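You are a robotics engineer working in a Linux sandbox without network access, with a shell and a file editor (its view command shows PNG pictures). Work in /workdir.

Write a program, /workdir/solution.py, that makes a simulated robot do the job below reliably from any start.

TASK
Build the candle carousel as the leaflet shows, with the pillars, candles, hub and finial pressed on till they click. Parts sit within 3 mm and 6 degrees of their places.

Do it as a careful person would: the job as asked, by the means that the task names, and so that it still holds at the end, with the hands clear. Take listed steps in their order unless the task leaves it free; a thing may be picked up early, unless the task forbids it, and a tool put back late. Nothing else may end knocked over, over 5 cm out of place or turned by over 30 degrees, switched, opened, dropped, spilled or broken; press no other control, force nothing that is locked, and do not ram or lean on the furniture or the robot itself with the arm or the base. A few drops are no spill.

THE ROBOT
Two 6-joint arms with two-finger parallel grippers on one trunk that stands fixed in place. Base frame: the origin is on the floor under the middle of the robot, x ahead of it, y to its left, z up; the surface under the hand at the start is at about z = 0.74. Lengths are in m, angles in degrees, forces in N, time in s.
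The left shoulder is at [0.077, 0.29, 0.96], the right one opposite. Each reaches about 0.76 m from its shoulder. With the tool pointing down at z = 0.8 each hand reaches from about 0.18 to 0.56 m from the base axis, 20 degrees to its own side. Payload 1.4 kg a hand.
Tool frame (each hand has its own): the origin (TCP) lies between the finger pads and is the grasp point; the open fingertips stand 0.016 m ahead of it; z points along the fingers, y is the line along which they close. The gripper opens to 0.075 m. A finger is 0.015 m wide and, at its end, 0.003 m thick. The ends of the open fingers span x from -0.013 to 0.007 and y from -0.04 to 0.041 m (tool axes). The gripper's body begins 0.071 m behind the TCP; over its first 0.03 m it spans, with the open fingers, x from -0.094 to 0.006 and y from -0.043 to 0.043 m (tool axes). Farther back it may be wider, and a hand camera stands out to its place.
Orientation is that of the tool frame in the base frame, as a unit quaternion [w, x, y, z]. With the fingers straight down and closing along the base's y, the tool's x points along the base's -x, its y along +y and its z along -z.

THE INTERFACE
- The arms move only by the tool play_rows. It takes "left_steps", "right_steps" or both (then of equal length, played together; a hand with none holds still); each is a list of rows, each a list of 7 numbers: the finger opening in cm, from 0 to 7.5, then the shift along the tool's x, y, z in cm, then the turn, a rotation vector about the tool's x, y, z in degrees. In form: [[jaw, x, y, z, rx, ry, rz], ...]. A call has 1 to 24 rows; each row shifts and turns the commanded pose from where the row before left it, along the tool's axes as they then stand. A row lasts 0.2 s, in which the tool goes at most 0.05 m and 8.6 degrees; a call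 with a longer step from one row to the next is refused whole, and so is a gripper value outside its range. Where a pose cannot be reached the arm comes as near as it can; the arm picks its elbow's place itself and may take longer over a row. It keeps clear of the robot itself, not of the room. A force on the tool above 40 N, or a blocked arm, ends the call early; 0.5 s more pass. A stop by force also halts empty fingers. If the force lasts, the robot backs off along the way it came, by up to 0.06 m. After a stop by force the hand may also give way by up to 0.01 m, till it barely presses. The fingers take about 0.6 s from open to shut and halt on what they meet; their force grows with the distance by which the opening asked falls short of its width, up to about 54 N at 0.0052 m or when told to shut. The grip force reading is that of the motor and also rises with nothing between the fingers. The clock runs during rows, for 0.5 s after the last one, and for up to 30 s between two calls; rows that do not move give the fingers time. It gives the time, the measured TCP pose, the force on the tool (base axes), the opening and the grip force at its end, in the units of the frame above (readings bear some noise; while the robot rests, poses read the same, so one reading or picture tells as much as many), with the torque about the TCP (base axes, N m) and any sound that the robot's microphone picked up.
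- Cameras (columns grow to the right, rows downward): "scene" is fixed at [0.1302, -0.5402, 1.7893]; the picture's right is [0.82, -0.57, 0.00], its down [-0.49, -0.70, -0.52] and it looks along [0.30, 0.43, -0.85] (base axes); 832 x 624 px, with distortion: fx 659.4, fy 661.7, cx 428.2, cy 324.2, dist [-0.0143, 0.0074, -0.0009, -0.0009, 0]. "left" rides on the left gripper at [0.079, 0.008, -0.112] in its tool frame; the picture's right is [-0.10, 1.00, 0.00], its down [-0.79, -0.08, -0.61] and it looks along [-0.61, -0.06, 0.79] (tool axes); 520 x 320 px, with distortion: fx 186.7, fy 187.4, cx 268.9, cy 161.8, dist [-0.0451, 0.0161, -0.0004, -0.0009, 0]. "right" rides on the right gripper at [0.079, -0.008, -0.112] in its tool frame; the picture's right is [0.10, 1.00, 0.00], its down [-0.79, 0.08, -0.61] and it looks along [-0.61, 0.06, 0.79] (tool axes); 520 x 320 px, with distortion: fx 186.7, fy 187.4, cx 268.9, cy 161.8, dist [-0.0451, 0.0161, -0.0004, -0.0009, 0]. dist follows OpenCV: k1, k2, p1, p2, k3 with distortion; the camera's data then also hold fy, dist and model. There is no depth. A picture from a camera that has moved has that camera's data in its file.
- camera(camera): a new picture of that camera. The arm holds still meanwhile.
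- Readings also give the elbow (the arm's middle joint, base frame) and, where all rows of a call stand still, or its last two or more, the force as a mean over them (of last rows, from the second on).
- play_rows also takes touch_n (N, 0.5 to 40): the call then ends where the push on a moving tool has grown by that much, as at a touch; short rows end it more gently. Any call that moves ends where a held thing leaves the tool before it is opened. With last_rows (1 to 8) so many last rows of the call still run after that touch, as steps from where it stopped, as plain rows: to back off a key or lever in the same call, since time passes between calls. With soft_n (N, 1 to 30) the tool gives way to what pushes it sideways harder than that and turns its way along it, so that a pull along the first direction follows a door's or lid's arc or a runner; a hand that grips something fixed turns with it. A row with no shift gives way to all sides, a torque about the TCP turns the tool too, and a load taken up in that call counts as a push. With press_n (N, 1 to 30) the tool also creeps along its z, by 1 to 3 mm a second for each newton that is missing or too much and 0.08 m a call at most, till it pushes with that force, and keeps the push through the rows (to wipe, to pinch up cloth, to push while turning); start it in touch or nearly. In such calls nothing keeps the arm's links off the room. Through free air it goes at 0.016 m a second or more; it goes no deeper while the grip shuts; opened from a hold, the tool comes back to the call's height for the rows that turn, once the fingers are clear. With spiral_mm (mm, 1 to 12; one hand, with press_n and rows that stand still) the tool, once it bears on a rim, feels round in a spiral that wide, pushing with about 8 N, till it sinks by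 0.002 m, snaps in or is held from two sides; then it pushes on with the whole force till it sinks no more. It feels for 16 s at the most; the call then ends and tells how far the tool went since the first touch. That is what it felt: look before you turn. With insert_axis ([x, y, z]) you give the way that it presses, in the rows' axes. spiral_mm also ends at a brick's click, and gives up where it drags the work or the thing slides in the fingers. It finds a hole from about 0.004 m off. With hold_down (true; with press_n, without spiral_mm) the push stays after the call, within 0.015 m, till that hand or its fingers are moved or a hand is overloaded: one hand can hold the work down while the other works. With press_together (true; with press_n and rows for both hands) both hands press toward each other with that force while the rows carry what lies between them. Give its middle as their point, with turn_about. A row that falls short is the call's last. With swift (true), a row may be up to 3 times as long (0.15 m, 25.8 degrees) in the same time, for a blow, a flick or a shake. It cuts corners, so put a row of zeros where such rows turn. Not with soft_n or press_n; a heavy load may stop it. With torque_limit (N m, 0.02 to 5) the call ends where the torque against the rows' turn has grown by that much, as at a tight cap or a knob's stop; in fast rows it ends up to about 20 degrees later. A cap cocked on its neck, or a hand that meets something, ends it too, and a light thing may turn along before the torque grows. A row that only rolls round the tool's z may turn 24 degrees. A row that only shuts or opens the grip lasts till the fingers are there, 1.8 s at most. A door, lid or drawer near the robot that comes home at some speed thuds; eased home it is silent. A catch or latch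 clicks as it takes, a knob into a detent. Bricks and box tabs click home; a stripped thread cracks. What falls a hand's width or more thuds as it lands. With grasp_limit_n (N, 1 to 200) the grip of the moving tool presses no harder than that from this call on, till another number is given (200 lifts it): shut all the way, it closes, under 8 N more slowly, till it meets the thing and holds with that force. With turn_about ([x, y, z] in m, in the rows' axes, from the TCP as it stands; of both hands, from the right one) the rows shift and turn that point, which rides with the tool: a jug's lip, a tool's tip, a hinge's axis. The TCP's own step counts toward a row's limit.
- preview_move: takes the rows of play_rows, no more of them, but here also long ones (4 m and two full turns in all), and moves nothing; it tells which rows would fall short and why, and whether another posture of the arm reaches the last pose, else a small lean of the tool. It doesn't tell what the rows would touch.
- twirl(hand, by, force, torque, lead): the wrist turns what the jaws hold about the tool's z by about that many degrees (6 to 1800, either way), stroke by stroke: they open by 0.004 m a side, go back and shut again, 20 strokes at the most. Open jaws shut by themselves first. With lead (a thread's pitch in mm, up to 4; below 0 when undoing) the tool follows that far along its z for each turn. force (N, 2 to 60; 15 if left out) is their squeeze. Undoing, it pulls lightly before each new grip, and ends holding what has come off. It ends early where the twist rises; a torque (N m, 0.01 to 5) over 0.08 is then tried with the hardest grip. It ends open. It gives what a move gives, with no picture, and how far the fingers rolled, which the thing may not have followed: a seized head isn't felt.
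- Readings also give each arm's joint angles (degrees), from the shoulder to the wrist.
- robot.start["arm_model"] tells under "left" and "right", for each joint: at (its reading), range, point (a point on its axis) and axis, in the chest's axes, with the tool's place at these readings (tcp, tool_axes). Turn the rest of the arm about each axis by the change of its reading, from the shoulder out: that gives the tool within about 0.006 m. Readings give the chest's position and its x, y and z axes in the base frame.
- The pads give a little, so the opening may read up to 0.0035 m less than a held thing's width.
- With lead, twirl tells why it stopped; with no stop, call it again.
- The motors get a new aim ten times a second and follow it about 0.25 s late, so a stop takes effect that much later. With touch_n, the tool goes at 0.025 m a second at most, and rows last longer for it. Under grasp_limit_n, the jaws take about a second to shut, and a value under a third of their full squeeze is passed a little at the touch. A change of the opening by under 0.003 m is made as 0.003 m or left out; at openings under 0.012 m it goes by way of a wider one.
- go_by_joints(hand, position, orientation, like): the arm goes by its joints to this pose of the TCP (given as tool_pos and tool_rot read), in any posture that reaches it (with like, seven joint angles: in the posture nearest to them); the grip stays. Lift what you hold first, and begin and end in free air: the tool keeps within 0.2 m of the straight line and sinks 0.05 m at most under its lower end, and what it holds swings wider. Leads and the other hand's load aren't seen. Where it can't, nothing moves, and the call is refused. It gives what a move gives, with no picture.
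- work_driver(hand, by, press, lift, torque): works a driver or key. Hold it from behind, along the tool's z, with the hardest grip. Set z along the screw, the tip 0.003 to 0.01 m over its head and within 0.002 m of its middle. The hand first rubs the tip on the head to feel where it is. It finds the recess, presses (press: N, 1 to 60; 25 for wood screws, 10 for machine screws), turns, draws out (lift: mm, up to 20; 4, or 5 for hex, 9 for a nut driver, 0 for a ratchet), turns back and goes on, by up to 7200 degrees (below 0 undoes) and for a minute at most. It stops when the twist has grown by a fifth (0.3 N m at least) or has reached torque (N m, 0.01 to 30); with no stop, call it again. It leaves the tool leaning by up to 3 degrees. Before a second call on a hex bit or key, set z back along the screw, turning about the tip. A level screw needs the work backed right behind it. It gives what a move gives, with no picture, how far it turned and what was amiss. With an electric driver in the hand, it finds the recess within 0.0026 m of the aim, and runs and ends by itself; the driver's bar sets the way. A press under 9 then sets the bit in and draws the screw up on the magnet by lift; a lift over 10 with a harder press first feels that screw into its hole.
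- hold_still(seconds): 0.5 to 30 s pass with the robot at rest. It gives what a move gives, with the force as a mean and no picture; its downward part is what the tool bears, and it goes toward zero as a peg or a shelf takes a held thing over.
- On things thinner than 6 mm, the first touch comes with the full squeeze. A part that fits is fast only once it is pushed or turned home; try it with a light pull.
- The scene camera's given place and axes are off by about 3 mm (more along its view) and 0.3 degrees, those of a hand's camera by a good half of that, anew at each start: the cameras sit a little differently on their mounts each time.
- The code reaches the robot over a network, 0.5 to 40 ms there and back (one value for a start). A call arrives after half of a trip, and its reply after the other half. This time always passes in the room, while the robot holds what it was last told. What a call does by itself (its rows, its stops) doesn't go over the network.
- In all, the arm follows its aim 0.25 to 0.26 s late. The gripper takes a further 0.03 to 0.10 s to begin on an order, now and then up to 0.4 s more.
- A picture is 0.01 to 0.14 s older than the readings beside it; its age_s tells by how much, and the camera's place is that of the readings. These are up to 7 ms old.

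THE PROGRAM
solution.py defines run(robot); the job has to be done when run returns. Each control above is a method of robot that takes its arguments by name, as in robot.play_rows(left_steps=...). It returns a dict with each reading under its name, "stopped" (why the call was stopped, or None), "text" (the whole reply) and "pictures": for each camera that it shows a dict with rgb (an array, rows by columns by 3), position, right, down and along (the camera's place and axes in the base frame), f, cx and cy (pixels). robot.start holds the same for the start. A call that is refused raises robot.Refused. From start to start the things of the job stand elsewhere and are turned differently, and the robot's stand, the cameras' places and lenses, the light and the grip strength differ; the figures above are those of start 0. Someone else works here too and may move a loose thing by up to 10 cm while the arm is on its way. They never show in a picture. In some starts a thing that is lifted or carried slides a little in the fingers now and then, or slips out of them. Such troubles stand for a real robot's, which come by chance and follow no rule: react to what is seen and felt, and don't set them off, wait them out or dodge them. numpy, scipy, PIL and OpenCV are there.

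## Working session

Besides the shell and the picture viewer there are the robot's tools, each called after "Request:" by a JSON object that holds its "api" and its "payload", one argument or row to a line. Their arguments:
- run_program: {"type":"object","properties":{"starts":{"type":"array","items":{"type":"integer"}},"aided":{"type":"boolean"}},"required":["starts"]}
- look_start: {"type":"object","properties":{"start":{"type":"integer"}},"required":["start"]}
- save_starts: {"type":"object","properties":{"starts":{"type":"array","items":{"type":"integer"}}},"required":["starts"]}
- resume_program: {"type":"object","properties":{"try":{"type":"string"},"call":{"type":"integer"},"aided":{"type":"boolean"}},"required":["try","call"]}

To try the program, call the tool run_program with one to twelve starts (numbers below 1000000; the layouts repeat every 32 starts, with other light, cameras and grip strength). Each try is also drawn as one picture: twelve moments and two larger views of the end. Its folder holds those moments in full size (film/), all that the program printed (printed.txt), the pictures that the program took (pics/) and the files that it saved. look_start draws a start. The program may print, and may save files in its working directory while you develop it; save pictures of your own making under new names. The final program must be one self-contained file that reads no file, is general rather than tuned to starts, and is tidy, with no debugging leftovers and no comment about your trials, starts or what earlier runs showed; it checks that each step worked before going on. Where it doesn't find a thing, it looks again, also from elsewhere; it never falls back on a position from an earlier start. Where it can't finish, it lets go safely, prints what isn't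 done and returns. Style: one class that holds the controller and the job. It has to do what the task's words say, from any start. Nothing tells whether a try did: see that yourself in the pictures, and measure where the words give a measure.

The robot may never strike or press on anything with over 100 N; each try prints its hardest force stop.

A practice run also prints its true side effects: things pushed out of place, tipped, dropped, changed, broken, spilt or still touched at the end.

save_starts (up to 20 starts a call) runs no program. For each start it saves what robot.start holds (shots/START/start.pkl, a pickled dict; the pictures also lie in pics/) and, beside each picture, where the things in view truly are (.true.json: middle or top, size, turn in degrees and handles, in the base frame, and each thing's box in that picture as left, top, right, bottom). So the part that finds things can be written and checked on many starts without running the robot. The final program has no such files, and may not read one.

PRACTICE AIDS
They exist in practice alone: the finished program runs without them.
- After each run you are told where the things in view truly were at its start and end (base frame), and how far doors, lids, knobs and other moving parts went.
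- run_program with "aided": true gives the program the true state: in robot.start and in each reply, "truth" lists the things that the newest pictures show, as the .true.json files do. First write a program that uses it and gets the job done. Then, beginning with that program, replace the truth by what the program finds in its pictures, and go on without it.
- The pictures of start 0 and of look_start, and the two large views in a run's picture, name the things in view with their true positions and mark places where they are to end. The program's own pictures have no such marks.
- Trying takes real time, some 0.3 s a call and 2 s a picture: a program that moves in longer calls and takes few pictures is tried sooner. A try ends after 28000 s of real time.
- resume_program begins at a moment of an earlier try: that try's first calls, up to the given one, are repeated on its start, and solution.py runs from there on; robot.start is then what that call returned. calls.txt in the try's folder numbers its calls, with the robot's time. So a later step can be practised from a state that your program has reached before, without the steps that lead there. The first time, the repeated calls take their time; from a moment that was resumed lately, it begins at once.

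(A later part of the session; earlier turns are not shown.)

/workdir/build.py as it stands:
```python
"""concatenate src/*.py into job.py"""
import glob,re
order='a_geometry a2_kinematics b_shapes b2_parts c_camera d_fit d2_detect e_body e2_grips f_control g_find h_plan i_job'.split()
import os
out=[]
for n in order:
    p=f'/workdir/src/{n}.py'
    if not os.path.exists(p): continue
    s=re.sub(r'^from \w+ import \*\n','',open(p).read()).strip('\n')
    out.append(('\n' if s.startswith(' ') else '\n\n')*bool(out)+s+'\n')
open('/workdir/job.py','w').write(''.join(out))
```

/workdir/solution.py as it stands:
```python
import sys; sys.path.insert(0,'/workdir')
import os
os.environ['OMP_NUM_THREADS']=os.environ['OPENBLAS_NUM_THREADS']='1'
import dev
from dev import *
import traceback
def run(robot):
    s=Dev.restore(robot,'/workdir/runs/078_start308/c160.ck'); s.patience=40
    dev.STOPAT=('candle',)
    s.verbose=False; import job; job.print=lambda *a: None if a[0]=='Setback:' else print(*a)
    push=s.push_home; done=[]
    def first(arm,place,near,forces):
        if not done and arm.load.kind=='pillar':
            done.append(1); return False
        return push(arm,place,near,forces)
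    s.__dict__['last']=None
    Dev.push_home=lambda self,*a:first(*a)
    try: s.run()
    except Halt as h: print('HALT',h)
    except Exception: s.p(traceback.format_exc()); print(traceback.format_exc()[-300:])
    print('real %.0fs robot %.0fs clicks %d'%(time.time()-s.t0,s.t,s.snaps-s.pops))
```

View /workdir/v/m.png

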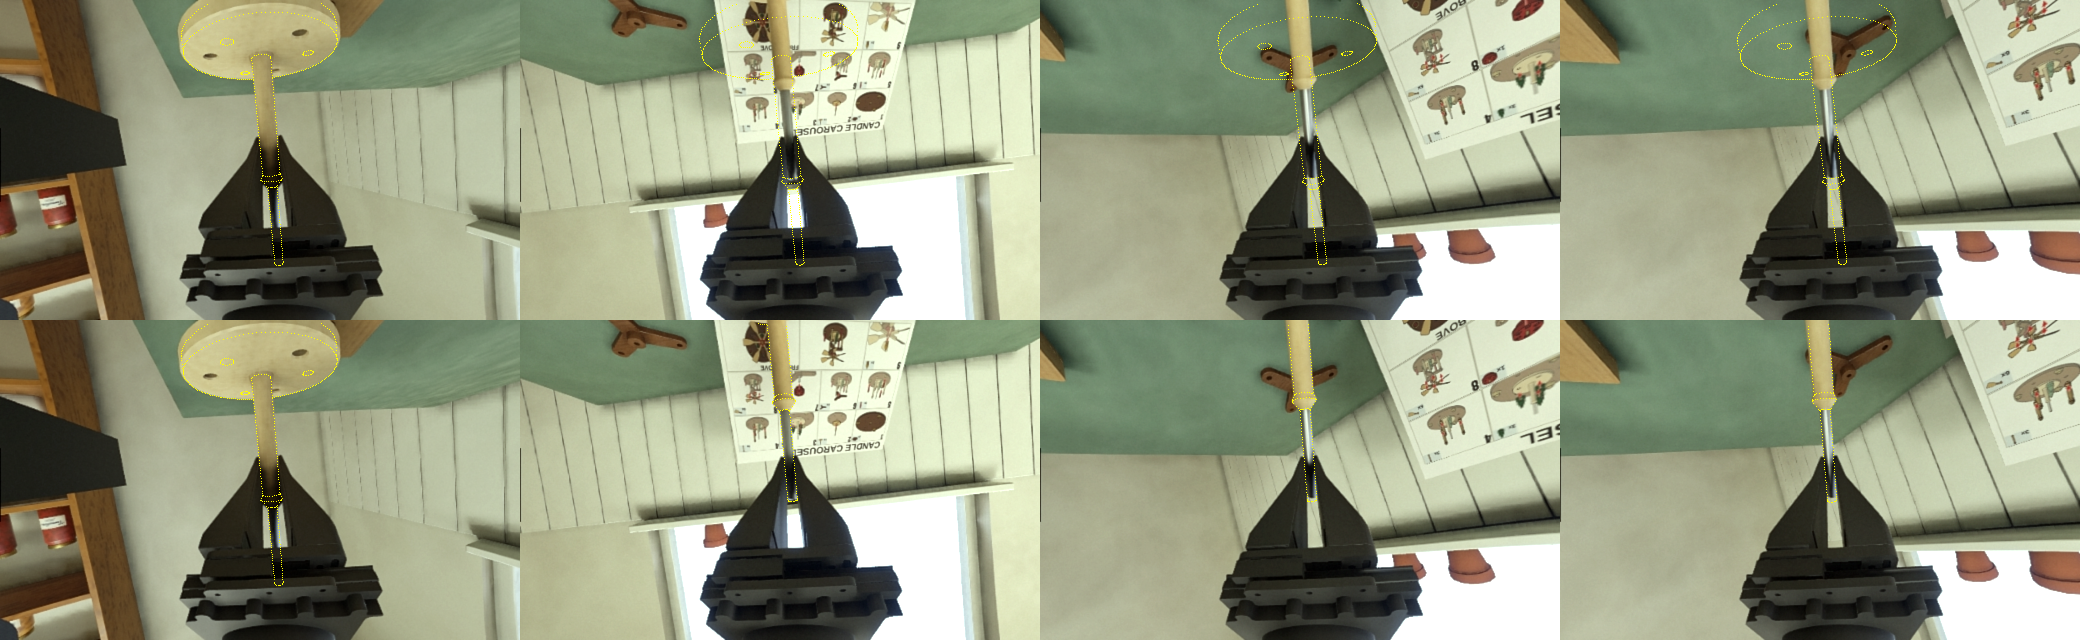

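```bash
cd /workdir && python3 finalize.py && wc final.py && awk 'length>120' final.py | wc -l && diff <(cat final_v79.py) final.py
```

```text
unused names []
2841 lines; over 120: 0 over 130: 0
  2841  19312 151003 final.py
0
906a907,915
> END_FOR_END = pose(149.5 * MM * Z, about(X, math.pi))     # a pillar looks alike both ways up, but only its foot clicks
> 
> 
> def likelier_way(T, before):
>     """A fallen pillar's pose T or its reverse: whichever leaves the end that was lower nearer to where it was."""
>     end = min((np.zeros(3), END_FOR_END[:3, 3]), key=lambda end: apply(before, end)[2])
>     return min(T, T @ END_FOR_END, key=lambda way: np.linalg.norm(apply(way, end) - apply(before, end)))
> 
> 
1800c1809,1810
<         if not alike(thing.kind, sighting.T, thing.T):
---
>         T = likelier_way(sighting.T, thing.T) if thing.kind == "pillar" and not sighting.holder else sighting.T
>         if not alike(thing.kind, T, thing.T):
1803c1813
<         self.suppose(thing, nearest_turn(sighting.T, thing.T, SYMMETRY.get(thing.kind)), sighting.holder)
---
>         self.suppose(thing, nearest_turn(T, thing.T, SYMMETRY.get(thing.kind)), sighting.holder)
2306a2317,2320
>     def regard(self, arm, T):
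>         """Take what the hand holds to have this pose."""
>         self.assume(arm.load, T, arm.hand, IN_HAND, apply(inv(T), arm.hand.T[:3, 3]))
> 
2309c2323,2327
<         part, before, doubt = arm.load, arm.load.local, self.doubt(arm.load)
---
>         part, gripped = arm.load, inv(arm.load.local)[2, 3]
>         if part.kind == "turntable" and arm.opening < 9 * MM and gripped < 130 * MM:     # the jaws are now on its rod
>             self.pick(view, part, part.anchor @ pose(np.outer(gripped - np.arange(136, 192, 2) * MM, Z)))
>             self.regard(arm, part.T)
>         before, doubt = part.local, self.doubt(part)
2327c2345
<                 self.assume(part, best, arm.hand, IN_HAND, apply(inv(best), arm.hand.T[:3, 3]))
---
>                 self.regard(arm, best)
2498a2517,2520
>         if place in self.seats["pillar"] and not clicked:
>             self.pull(arm, raised(arm.hand.T, 25 * MM))
>             self.regard(arm, arm.load.T @ END_FOR_END)
>             raise Trouble("the pillar does not click, so it is to go in the other way up")
```

```bash
cd /workdir && cp -r src src_v88 && cp final.py final_v88.py && cp final.py solution.py && python3 -c "import solution; print(solution.run)" && cmp final.py solution.py
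```

```text
<function run at 0x7f69cd2f07c0>
```

Request:
{"api": "run_program", "payload": {
  "starts": [118,119,120,121,122,123]
}}

```text
start 118: the program ran to its end; ended at 1293 s after 911 calls; force stops 0; side effects: none; picture: runs/088_start118/film.png
truly, at the start (base frame, m): carousel base middle [0.478, 0.035, 0.756], turned 2.0 degrees; turntable middle [0.323, -0.527, 0.838], turned -78.0 degrees; fir tree middle [0.52, -0.222, 0.771], turned -143.0 degrees; fir tree middle [0.231, -0.012, 0.771], turned 20.0 degrees; fir tree middle [0.372, -0.124, 0.771], turned -133.0 degrees; three-armed yoke middle [0.645, -0.361, 0.752], turned -167.0 degrees; vane middle [0.371, 0.43, 0.751], turned 71.0 degrees; vane middle [0.367, 0.336, 0.767], turned -15.0 degrees; vane middle [0.305, 0.193, 0.757], turned 85.0 degrees; vane middle [0.602, 0.338, 0.747], turned -29.0 degrees; vane middle [0.255, 0.243, 0.747], turned 114.0 degrees; vane middle [0.587, 0.219, 0.747], turned 5.0 degrees; pillar middle [0.407, -0.202, 0.825], turned -95.0 degrees; candle middle [0.352, -0.197, 0.783], turned -95.0 degrees; pillar middle [0.402, -0.254, 0.825], turned -95.0 degrees; candle middle [0.348, -0.249, 0.783], turned -95.0 degrees
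truly, at the end (base frame, m): carousel base middle [0.478, 0.035, 0.756], turned 2.0 degrees; turntable middle [0.478, 0.035, 0.844], turned 35.0 degrees; fir tree middle [0.497, 0.007, 0.802], turned 45.0 degrees; fir tree middle [0.444, 0.032, 0.802], turned -114.0 degrees; fir tree middle [0.492, 0.066, 0.801], turned -161.0 degrees; three-armed yoke middle [0.494, 0.027, 0.901], turned -118.0 degrees; vane middle [0.497, -0.033, 0.962], turned -75.0 degrees; vane middle [0.428, -0.015, 0.962], turned -135.0 degrees; vane middle [0.41, 0.054, 0.962], turned 165.0 degrees; vane middle [0.528, 0.086, 0.961], turned 45.0 degrees; vane middle [0.46, 0.104, 0.962], turned 105.0 degrees; vane middle [0.547, 0.017, 0.962], turned -15.0 degrees; pillar middle [0.543, 0.001, 0.823], turned 2.0 degrees; candle middle [0.482, -0.063, 0.797], turned -89.0 degrees; pillar middle [0.416, -0.004, 0.823], turned -48.0 degrees; candle middle [0.391, 0.08, 0.797], turned -123.0 degrees
Setback: the jaws do not seem to hold the vane
Setback: the vane lies otherwise than expected
All parts are built in.

start 119: the program ran to its end; ended at 1447 s after 981 calls; force stops 0; side effects: none; picture: runs/088_start119/film.png
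truly, at the start (base frame, m): carousel base middle [0.413, 0.067, 0.756], turned -93.0 degrees; turntable middle [0.556, -0.153, 0.838], turned -72.0 degrees; fir tree middle [0.323, -0.407, 0.771], turned -3.0 degrees; fir tree middle [0.207, -0.153, 0.771], turned 159.0 degrees; fir tree middle [0.437, -0.125, 0.771], turned 71.0 degrees; three-armed yoke middle [0.591, -0.349, 0.752], turned -103.0 degrees; vane middle [0.264, 0.442, 0.747], turned 37.0 degrees; vane middle [0.243, 0.265, 0.747], turned 94.0 degrees; vane middle [0.334, 0.253, 0.767], turned -1.0 degrees; vane middle [0.588, 0.483, 0.747], turned -113.0 degrees; vane middle [0.555, 0.275, 0.747], turned -40.0 degrees; vane middle [0.582, 0.044, 0.747], turned -97.0 degrees; pillar middle [0.396, -0.116, 0.825], turned -85.0 degrees; candle middle [0.342, -0.121, 0.783], turned -85.0 degrees; pillar middle [0.401, -0.168, 0.825], turned -85.0 degrees; candle middle [0.346, -0.173, 0.783], turned -85.0 degrees
truly, at the end (base frame, m): carousel base middle [0.412, 0.067, 0.756], turned -93.0 degrees; turntable middle [0.412, 0.067, 0.844], turned -51.0 degrees; fir tree middle [0.444, 0.055, 0.801], turned 92.0 degrees; fir tree middle [0.386, 0.046, 0.801], turned 44.0 degrees; fir tree middle [0.407, 0.101, 0.802], turned -81.0 degrees; three-armed yoke middle [0.405, 0.083, 0.901], turned 27.0 degrees; vane middle [0.402, 0.137, 0.962], turned 99.0 degrees; vane middle [0.468, 0.111, 0.962], turned 39.0 degrees; vane middle [0.423, -0.003, 0.961], turned -81.0 degrees; vane middle [0.357, 0.023, 0.962], turned -141.0 degrees; vane middle [0.478, 0.041, 0.962], turned -21.0 degrees; vane middle [0.346, 0.093, 0.962], turned 159.0 degrees; pillar middle [0.485, 0.063, 0.823], turned -133.0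 degrees; candle middle [0.315, 0.073, 0.797], turned -72.0 degrees; pillar middle [0.38, 0.132, 0.823], turned -69.0 degrees; candle middle [0.456, -0.021, 0.797], turned -57.0 degrees
Setback: the jaws missed the vane
Setback: the vane sticks in the tray
Setback: the vane lies otherwise than expected
Setback: the vane lies otherwise than expected
Setback: the vane lies otherwise than expected
All parts are built in.

start 120: the program ran to its end; ended at 1492 s after 1076 calls; force stops 0; side effects: none; picture: runs/088_start120/film.png
truly, at the start (base frame, m): carousel base middle [0.547, -0.003, 0.756], turned -83.0 degrees; turntable middle [0.483, -0.424, 0.844], turned -107.0 degrees; fir tree middle [0.681, -0.217, 0.771], turned 157.0 degrees; fir tree middle [0.322, -0.16, 0.771], turned -6.0 degrees; fir tree middle [0.322, -0.412, 0.771], turned 168.0 degrees; three-armed yoke middle [0.79, -0.352, 0.752], turned -39.0 degrees; vane middle [0.431, 0.36, 0.753], turned 77.0 degrees; vane middle [0.31, 0.207, 0.744], turned -57.0 degrees; vane middle [0.44, 0.215, 0.767], turned 0.0 degrees; vane middle [0.566, 0.484, 0.747], turned -171.0 degrees; vane middle [0.696, 0.302, 0.747], turned 29.0 degrees; vane middle [0.59, 0.215, 0.767], turned 0.0 degrees; pillar middle [0.474, -0.173, 0.825], turned -89.0 degrees; candle middle [0.419, -0.174, 0.783], turned -89.0 degrees; pillar middle [0.475, -0.225, 0.825], turned -89.0 degrees; candle middle [0.42, -0.226, 0.783], turned -89.0 degrees
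truly, at the end (base frame, m): carousel base middle [0.547, -0.003, 0.756], turned -83.0 degrees; turntable middle [0.547, -0.003, 0.844], turned -148.0 degrees; fir tree middle [0.529, 0.026, 0.802], turned 50.0 degrees; fir tree middle [0.581, -0.001, 0.801], turned -110.0 degrees; fir tree middle [0.531, -0.033, 0.801], turned 110.0 degrees; three-armed yoke middle [0.536, 0.011, 0.901], turned 37.0 degrees; vane middle [0.61, -0.036, 0.962], turned -28.0 degrees; vane middle [0.484, 0.03, 0.962], turned 152.0 degrees; vane middle [0.55, -0.074, 0.962], turned -88.0 degrees; vane middle [0.544, 0.068, 0.962], turned 92.0 degrees; vane middle [0.607, 0.035, 0.962], turned 32.0 degrees; vane middle [0.487, -0.04, 0.962], turned -148.0 degrees; pillar middle [0.62, 0.006, 0.823], turned -118.0 degrees; candle middle [0.606, -0.081, 0.797], turned -58.0 degrees; pillar middle [0.519, -0.07, 0.823], turned -37.0 degrees; candle middle [0.585, 0.087, 0.797], turned -91.0 degrees
Setback: the vane lies otherwise than expected
All parts are built in.

start 121: the program ran to its end; ended at 1488 s after 1102 calls; force stops 0; side effects: none; picture: runs/088_start121/film.png
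truly, at the start (base frame, m): carousel base middle [0.51, 0.092, 0.756], turned -89.0 degrees; turntable middle [0.457, -0.414, 0.83], turned -10.0 degrees; fir tree middle [0.532, -0.088, 0.771], turned 162.0 degrees; fir tree middle [0.318, -0.219, 0.771], turned -29.0 degrees; fir tree middle [0.326, -0.263, 0.771], turned 180.0 degrees; three-armed yoke middle [0.721, -0.209, 0.752], turned 114.0 degrees; vane middle [0.524, 0.601, 0.747], turned 103.0 degrees; vane middle [0.449, 0.373, 0.767], turned -2.0 degrees; vane middle [0.445, 0.298, 0.767], turned -2.0 degrees; vane middle [0.732, 0.457, 0.747], turned 21.0 degrees; vane middle [0.65, 0.221, 0.747], turned -81.0 degrees; vane middle [0.638, 0.343, 0.747], turned -28.0 degrees; pillar middle [0.446, -0.065, 0.825], turned -88.0 degrees; candle middle [0.391, -0.067, 0.783], turned -88.0 degrees; pillar middle [0.448, -0.117, 0.825], turned -88.0 degrees; candle middle [0.393, -0.119, 0.783], turned -88.0 degrees
truly, at the end (base frame, m): carousel base middle [0.511, 0.092, 0.756], turned -89.0 degrees; turntable middle [0.51, 0.093, 0.844], turned -36.0 degrees; fir tree middle [0.496, 0.123, 0.801], turned -3.0 degrees; fir tree middle [0.49, 0.065, 0.802], turned -61.0 degrees; three-armed yoke middle [0.502, 0.077, 0.901], turned 151.0 degrees; vane middle [0.547, 0.153, 0.961], turned 59.0 degrees; vane middle [0.474, 0.032, 0.962], turned -121.0 degrees; vane middle [0.545, 0.031, 0.962], turned -61.0 degrees; vane middle [0.44, 0.093, 0.962], turned 179.0 degrees; vane middle [0.476, 0.154, 0.962], turned 119.0 degrees; vane middle [0.581, 0.092, 0.961], turned -1.0 degrees; pillar middle [0.584, 0.093, 0.823], turned -112.0 degrees; candle middle [0.558, 0.178, 0.797], turned -103.0 degrees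; pillar middle [0.473, 0.155, 0.823], turned -77.0 degrees; candle middle [0.561, 0.008, 0.797], turned -68.0 degrees; pillar middle [0.475, 0.028, 0.823], turned -33.0 degrees
Setback: the vane would not go in
All parts are built in.

start 122: the program ran to its end; ended at 1354 s after 1069 calls; force stops 0; side effects: none; picture: runs/088_start122/film.png
truly, at the start (base frame, m): carousel base middle [0.552, 0.097, 0.756], turned -82.0 degrees; turntable middle [0.415, -0.317, 0.844], turned -152.0 degrees; fir tree middle [0.534, -0.074, 0.771], turned 128.0 degrees; fir tree middle [0.569, -0.356, 0.771], turned 113.0 degrees; fir tree middle [0.366, -0.024, 0.771], turned -154.0 degrees; three-armed yoke middle [0.611, -0.222, 0.752], turned 82.0 degrees; vane middle [0.44, 0.465, 0.767], turned 0.0 degrees; vane middle [0.316, 0.322, 0.747], turned 55.0 degrees; vane middle [0.44, 0.315, 0.767], turned 0.0 degrees; vane middle [0.65, 0.302, 0.747], turned -28.0 degrees; vane middle [0.593, 0.522, 0.747], turned 141.0 degrees; vane middle [0.452, 0.599, 0.747], turned 157.0 degrees; pillar middle [0.473, -0.078, 0.825], turned -90.0 degrees; candle middle [0.418, -0.078, 0.783], turned -90.0 degrees; pillar middle [0.473, -0.13, 0.825], turned -90.0 degrees; candle middle [0.418, -0.13, 0.783], turned -90.0 degrees
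truly, at the end (base frame, m): carousel base middle [0.552, 0.097, 0.756], turned -82.0 degrees; turntable middle [0.553, 0.097, 0.844], turned 171.0 degrees; fir tree middle [0.579, 0.076, 0.801], turned 163.0 degrees; fir tree middle [0.521, 0.086, 0.802], turned 93.0 degrees; fir tree middle [0.558, 0.131, 0.802], turned 138.0 degrees; three-armed yoke middle [0.541, 0.111, 0.901], turned 38.0 degrees; vane middle [0.569, 0.166, 0.962], turned 77.0 degrees; vane middle [0.501, 0.146, 0.962], turned 137.0 degrees; vane middle [0.621, 0.117, 0.961], turned 17.0 degrees; vane middle [0.604, 0.048, 0.961], turned -43.0 degrees; vane middle [0.485, 0.077, 0.962], turned -163.0 degrees; vane middle [0.536, 0.028, 0.962], turned -103.0 degrees; pillar middle [0.508, 0.155, 0.823], turned -93.0 degrees; candle middle [0.612, 0.02, 0.797], turned -58.0 degrees; pillar middle [0.525, 0.03, 0.823], turned -53.0 degrees; candle middle [0.455, 0.084, 0.797], turned -58.0 degrees
All parts are built in.

start 123: the program ran to its end; ended at 1229 s after 831 calls; force stops 0; side effects: none; picture: runs/088_start123/film.png
truly, at the start (base frame, m): carousel base middle [0.437, 0.013, 0.756], turned -85.0 degrees; turntable middle [0.219, -0.403, 0.83], turned -27.0 degrees; fir tree middle [0.264, 0.047, 0.771], turned 109.0 degrees; fir tree middle [0.218, 0.008, 0.771], turned -33.0 degrees; fir tree middle [0.226, -0.23, 0.771], turned -49.0 degrees; three-armed yoke middle [0.536, -0.278, 0.752], turned -31.0 degrees; vane middle [0.348, 0.349, 0.767], turned -1.0 degrees; vane middle [0.346, 0.274, 0.767], turned -1.0 degrees; vane middle [0.344, 0.199, 0.767], turned -1.0 degrees; vane middle [0.605, 0.234, 0.747], turned 40.0 degrees; vane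 middle [0.219, 0.313, 0.747], turned 114.0 degrees; vane middle [0.459, 0.494, 0.747], turned -175.0 degrees; pillar middle [0.373, -0.178, 0.825], turned -90.0 degrees; candle middle [0.318, -0.178, 0.783], turned -90.0 degrees; pillar middle [0.373, -0.23, 0.825], turned -90.0 degrees; candle middle [0.318, -0.23, 0.783], turned -90.0 degrees
truly, at the end (base frame, m): carousel base middle [0.438, 0.013, 0.756], turned -85.0 degrees; turntable middle [0.438, 0.013, 0.844], turned -93.0 degrees; fir tree middle [0.453, -0.017, 0.802], turned 74.0 degrees; fir tree middle [0.456, 0.042, 0.801], turned -51.0 degrees; fir tree middle [0.404, 0.014, 0.801], turned 98.0 degrees; three-armed yoke middle [0.426, 0.029, 0.901], turned 35.0 degrees; vane middle [0.485, -0.039, 0.962], turned -47.0 degrees; vane middle [0.507, 0.029, 0.962], turned 13.0 degrees; vane middle [0.368, -0.002, 0.962], turned -167.0 degrees; vane middle [0.417, -0.054, 0.962], turned -107.0 degrees; vane middle [0.39, 0.065, 0.962], turned 133.0 degrees; vane middle [0.459, 0.081, 0.961], turned 73.0 degrees; pillar middle [0.407, -0.053, 0.823], turned -39.0 degrees; candle middle [0.478, 0.102, 0.797], turned -90.0 degrees; pillar middle [0.395, 0.073, 0.823], turned -75.0 degrees; candle middle [0.34, 0.004, 0.797], turned -34.0 degrees
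Setback: the creeping vane is not where it was heading
All parts are built in.
```

View /workdir/runs/088_start121/film.png

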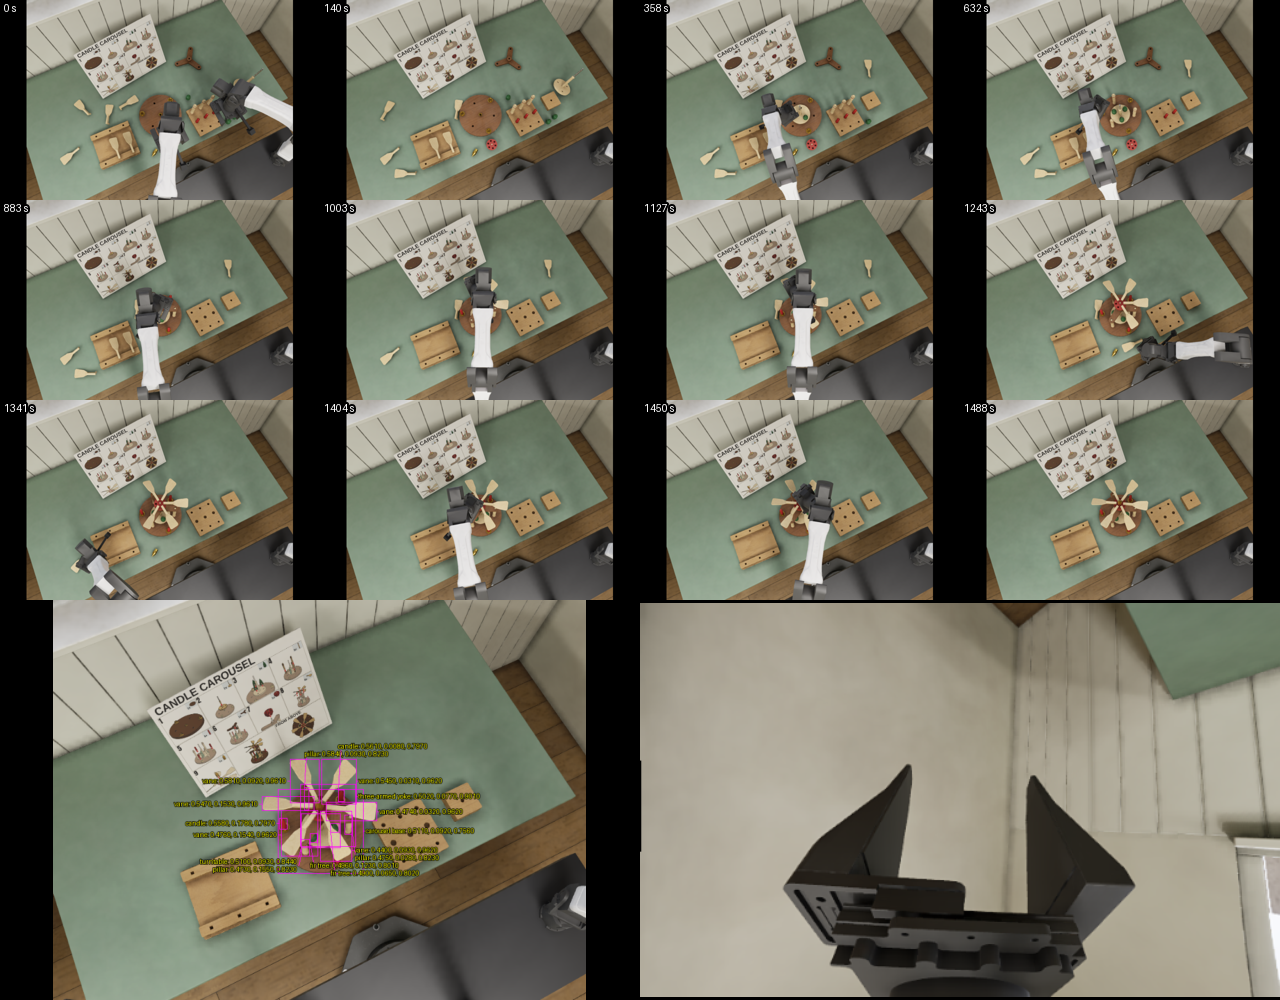

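```bash
cd /workdir; for s in 118 119 120 121 122 123; do echo $s clicks $(grep -ci click runs/088_start$s/calls.txt) ; done; ls runs/088_start121 runs/088_start121/film; cat t_pics.py; tail -5 runs/088_start121/calls.txt; grep -i -m3 "click" runs/088_start121/calls.txt
```

```text
118 clicks 0
119 clicks 0
120 clicks 0
121 clicks 0
122 clicks 0
123 clicks 0
runs/088_start121:
calls.txt
film
film.png
pics
printed.txt
solution.py

runs/088_start121/film:
00_0s.png
01_140s.png
02_358s.png
03_632s.png
04_883s.png
05_1003s.png
06_1127s.png
07_1243s.png
08_1341s.png
09_1404s.png
10_1450s.png
11_1488s.png
"""t_pics.py RUN cols scale call[:x,y,w,h] ... : the program's pictures by number in calls.txt"""
import sys,glob,cv2,numpy as np
run,cols,scale=sys.argv[1],int(sys.argv[2]),float(sys.argv[3])
files=sorted((f for f in glob.glob(f'/workdir/runs/{run}/pics/*.png') if '/000_' not in f),key=lambda f:int(f.split('/')[-1].split('_')[0]))
cams=[l.split() for l in open(f'/workdir/runs/{run}/calls.txt') if 'camera' in l]
assert len(files)==len(cams),(len(files),len(cams))
ims=[]
for a in sys.argv[4:]:
    n,*box=a.split(':')
    k=int(n) if int(n)<0 else min(range(len(cams)),key=lambda i:abs(int(cams[i][0])-int(n))); f=files[k]
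    im=cv2.imread(f)
    if box:
        x,y,w,h=map(int,box[0].split(',')); im=im[y:y+h,x:x+w]
    im=cv2.resize(im,(int(520*scale),int(320*scale)),interpolation=cv2.INTER_CUBIC if box else cv2.INTER_AREA)
    cv2.putText(im,'c%s %ss %s'%(cams[k][0],cams[k][1],f.split('_')[-1][:-4]),(4,14),0,0.5,(0,255,255),1); ims.append(im)
while len(ims)%cols: ims.append(0*ims[0])
cv2.imwrite('/workdir/v/m.png',np.vstack([np.hstack(ims[i:i+cols]) for i in range(0,len(ims),cols)]))
1098 1480.8 s play_rows
1099 1480.8 s camera
1100 1482.4 s hold_still
1101 1482.5 s camera
1102 1488.0 s play_rows
```

```bash
cd /workdir && python3 - <<'E'
import glob,cv2,numpy as np
rows=[]
for run in ('088_start121','080_start117'):
    files=sorted((f for f in glob.glob(f'runs/{run}/pics/*.png') if '/000_' not in f),key=lambda f:int(f.split('/')[-1].split('_')[0]))
    print(run,[f.split('/')[-1] for f in files[-12:]])
E
python3 t_pics.py 088_start121 3 1 -9 -8 -7 -6 -5 -4 -3 -2 -1
```

```text
088_start121 ['1094_scene.png', '1097_left.png', '1099_left.png', '1103_left.png', '1106_left.png', '1107_scene.png', '1109_left.png', '1118_left.png', '1120_scene.png', '1123_left.png', '1127_right.png', '1129_scene.png']
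080_start117 ['966_scene.png', '970_left.png', '972_left.png', '976_left.png', '978_left.png', '979_scene.png', '981_left.png', '1001_left.png', '1003_scene.png', '1006_left.png', '1010_right.png', '1012_scene.png']
```

View /workdir/v/m.png

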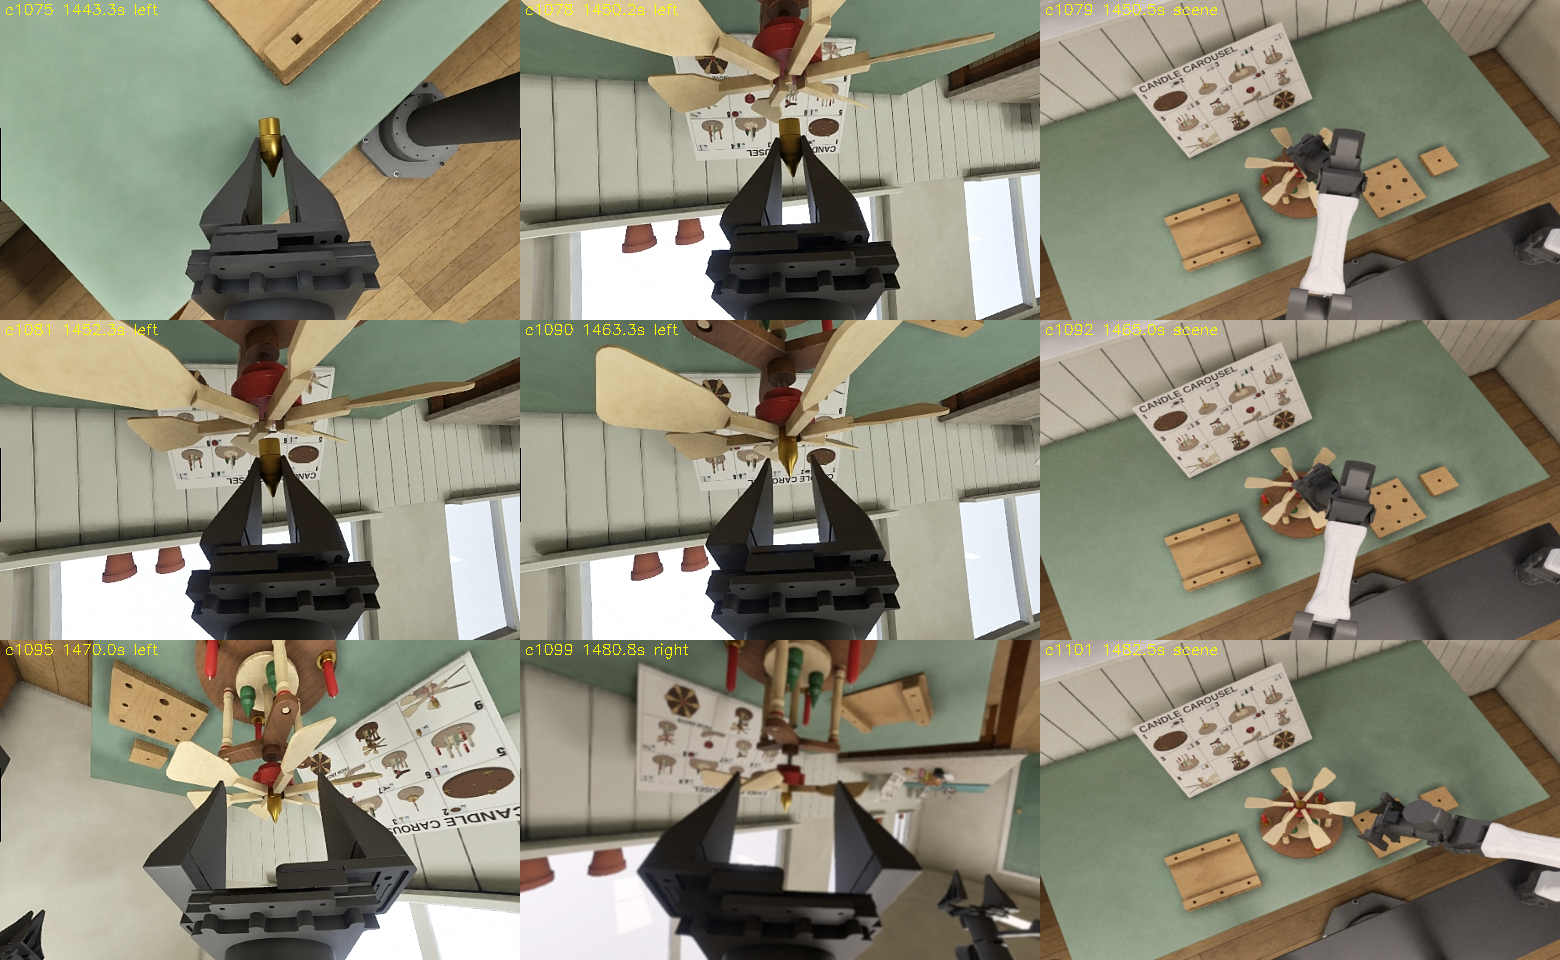

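```bash
cd /workdir && python3 - <<'E'
import cv2,numpy as np
ims=[]
for f,box in (('088_start121/pics/1123_left',(170,0,200,130)),('088_start121/pics/1127_right',(170,0,200,130)),('080_start117/pics/1006_left',(160,0,220,143)),('080_start117/pics/1010_right',(160,0,220,143))):
    im=cv2.imread(f'runs/{f}.png'); x,y,w,h=box
    ims.append(cv2.resize(im[y:y+h,x:x+w][::-1,::-1],(720,468),interpolation=cv2.INTER_CUBIC))
cv2.imwrite('v/m.png',np.vstack([np.hstack(ims[:2]),np.hstack(ims[2:])]))
E
```

```text
(no output)
```

View /workdir/v/m.png

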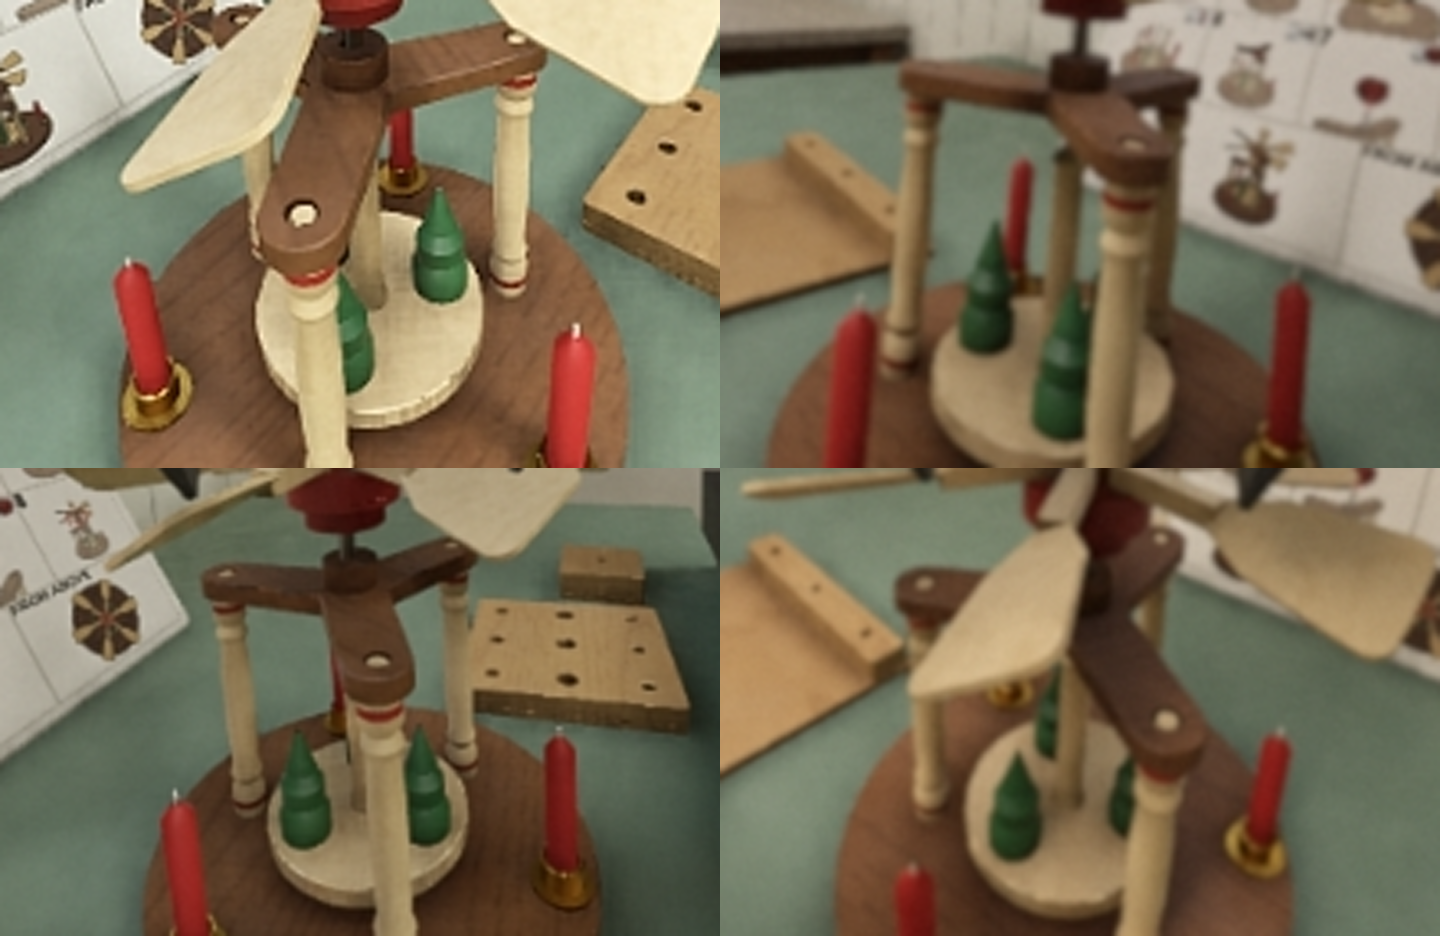

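```bash
cd /workdir && python3 - <<'E'
import glob,cv2,numpy as np
files=sorted((f for f in glob.glob('runs/088_start121/pics/*.png') if '/000_' not in f and 'scene' not in f),key=lambda f:int(f.split('/')[-1].split('_')[0]))
sel=[]
for f in files[-130:]:
    im=cv2.imread(f); hsv=cv2.cvtColor(im,cv2.COLOR_BGR2HSV)
    m=((hsv[...,0]>50)&(hsv[...,0]<85)&(hsv[...,1]>120)&(hsv[...,2]>25)).astype(np.uint8)
    n,lab,st,c=cv2.connectedComponentsWithStats(m)
    k=[i for i in range(1,n) if 40<st[i,4]<3000]
    if len(k)>=3: sel.append((f,im,c[k].mean(0)))
print([s[0].split('/')[-1] for s in sel])
ims=[]
for f,im,c in sel[-6:]:
    im=im.copy(); cv2.putText(im,f.split('/')[-1],(4,310),0,0.5,(0,255,255),1); ims.append(im)
while len(ims)%3: ims.append(0*ims[0])
cv2.imwrite('v/m.png',np.vstack([np.hstack(ims[i:i+3]) for i in range(0,len(ims),3)]))
E
```

```text
[]Traceback (most recent call last):
  File "<stdin>", line 15, in <module>
    return _nx.concatenate(arrs, 0, dtype=dtype, casting=casting)
           ~~~~~~~~~~~~~~~^^^^^^^^^^^^^^^^^^^^^^^^^^^^^^^^^^^^^^^
ValueError: need at least one array to concatenate
```

View /workdir/v/m.png

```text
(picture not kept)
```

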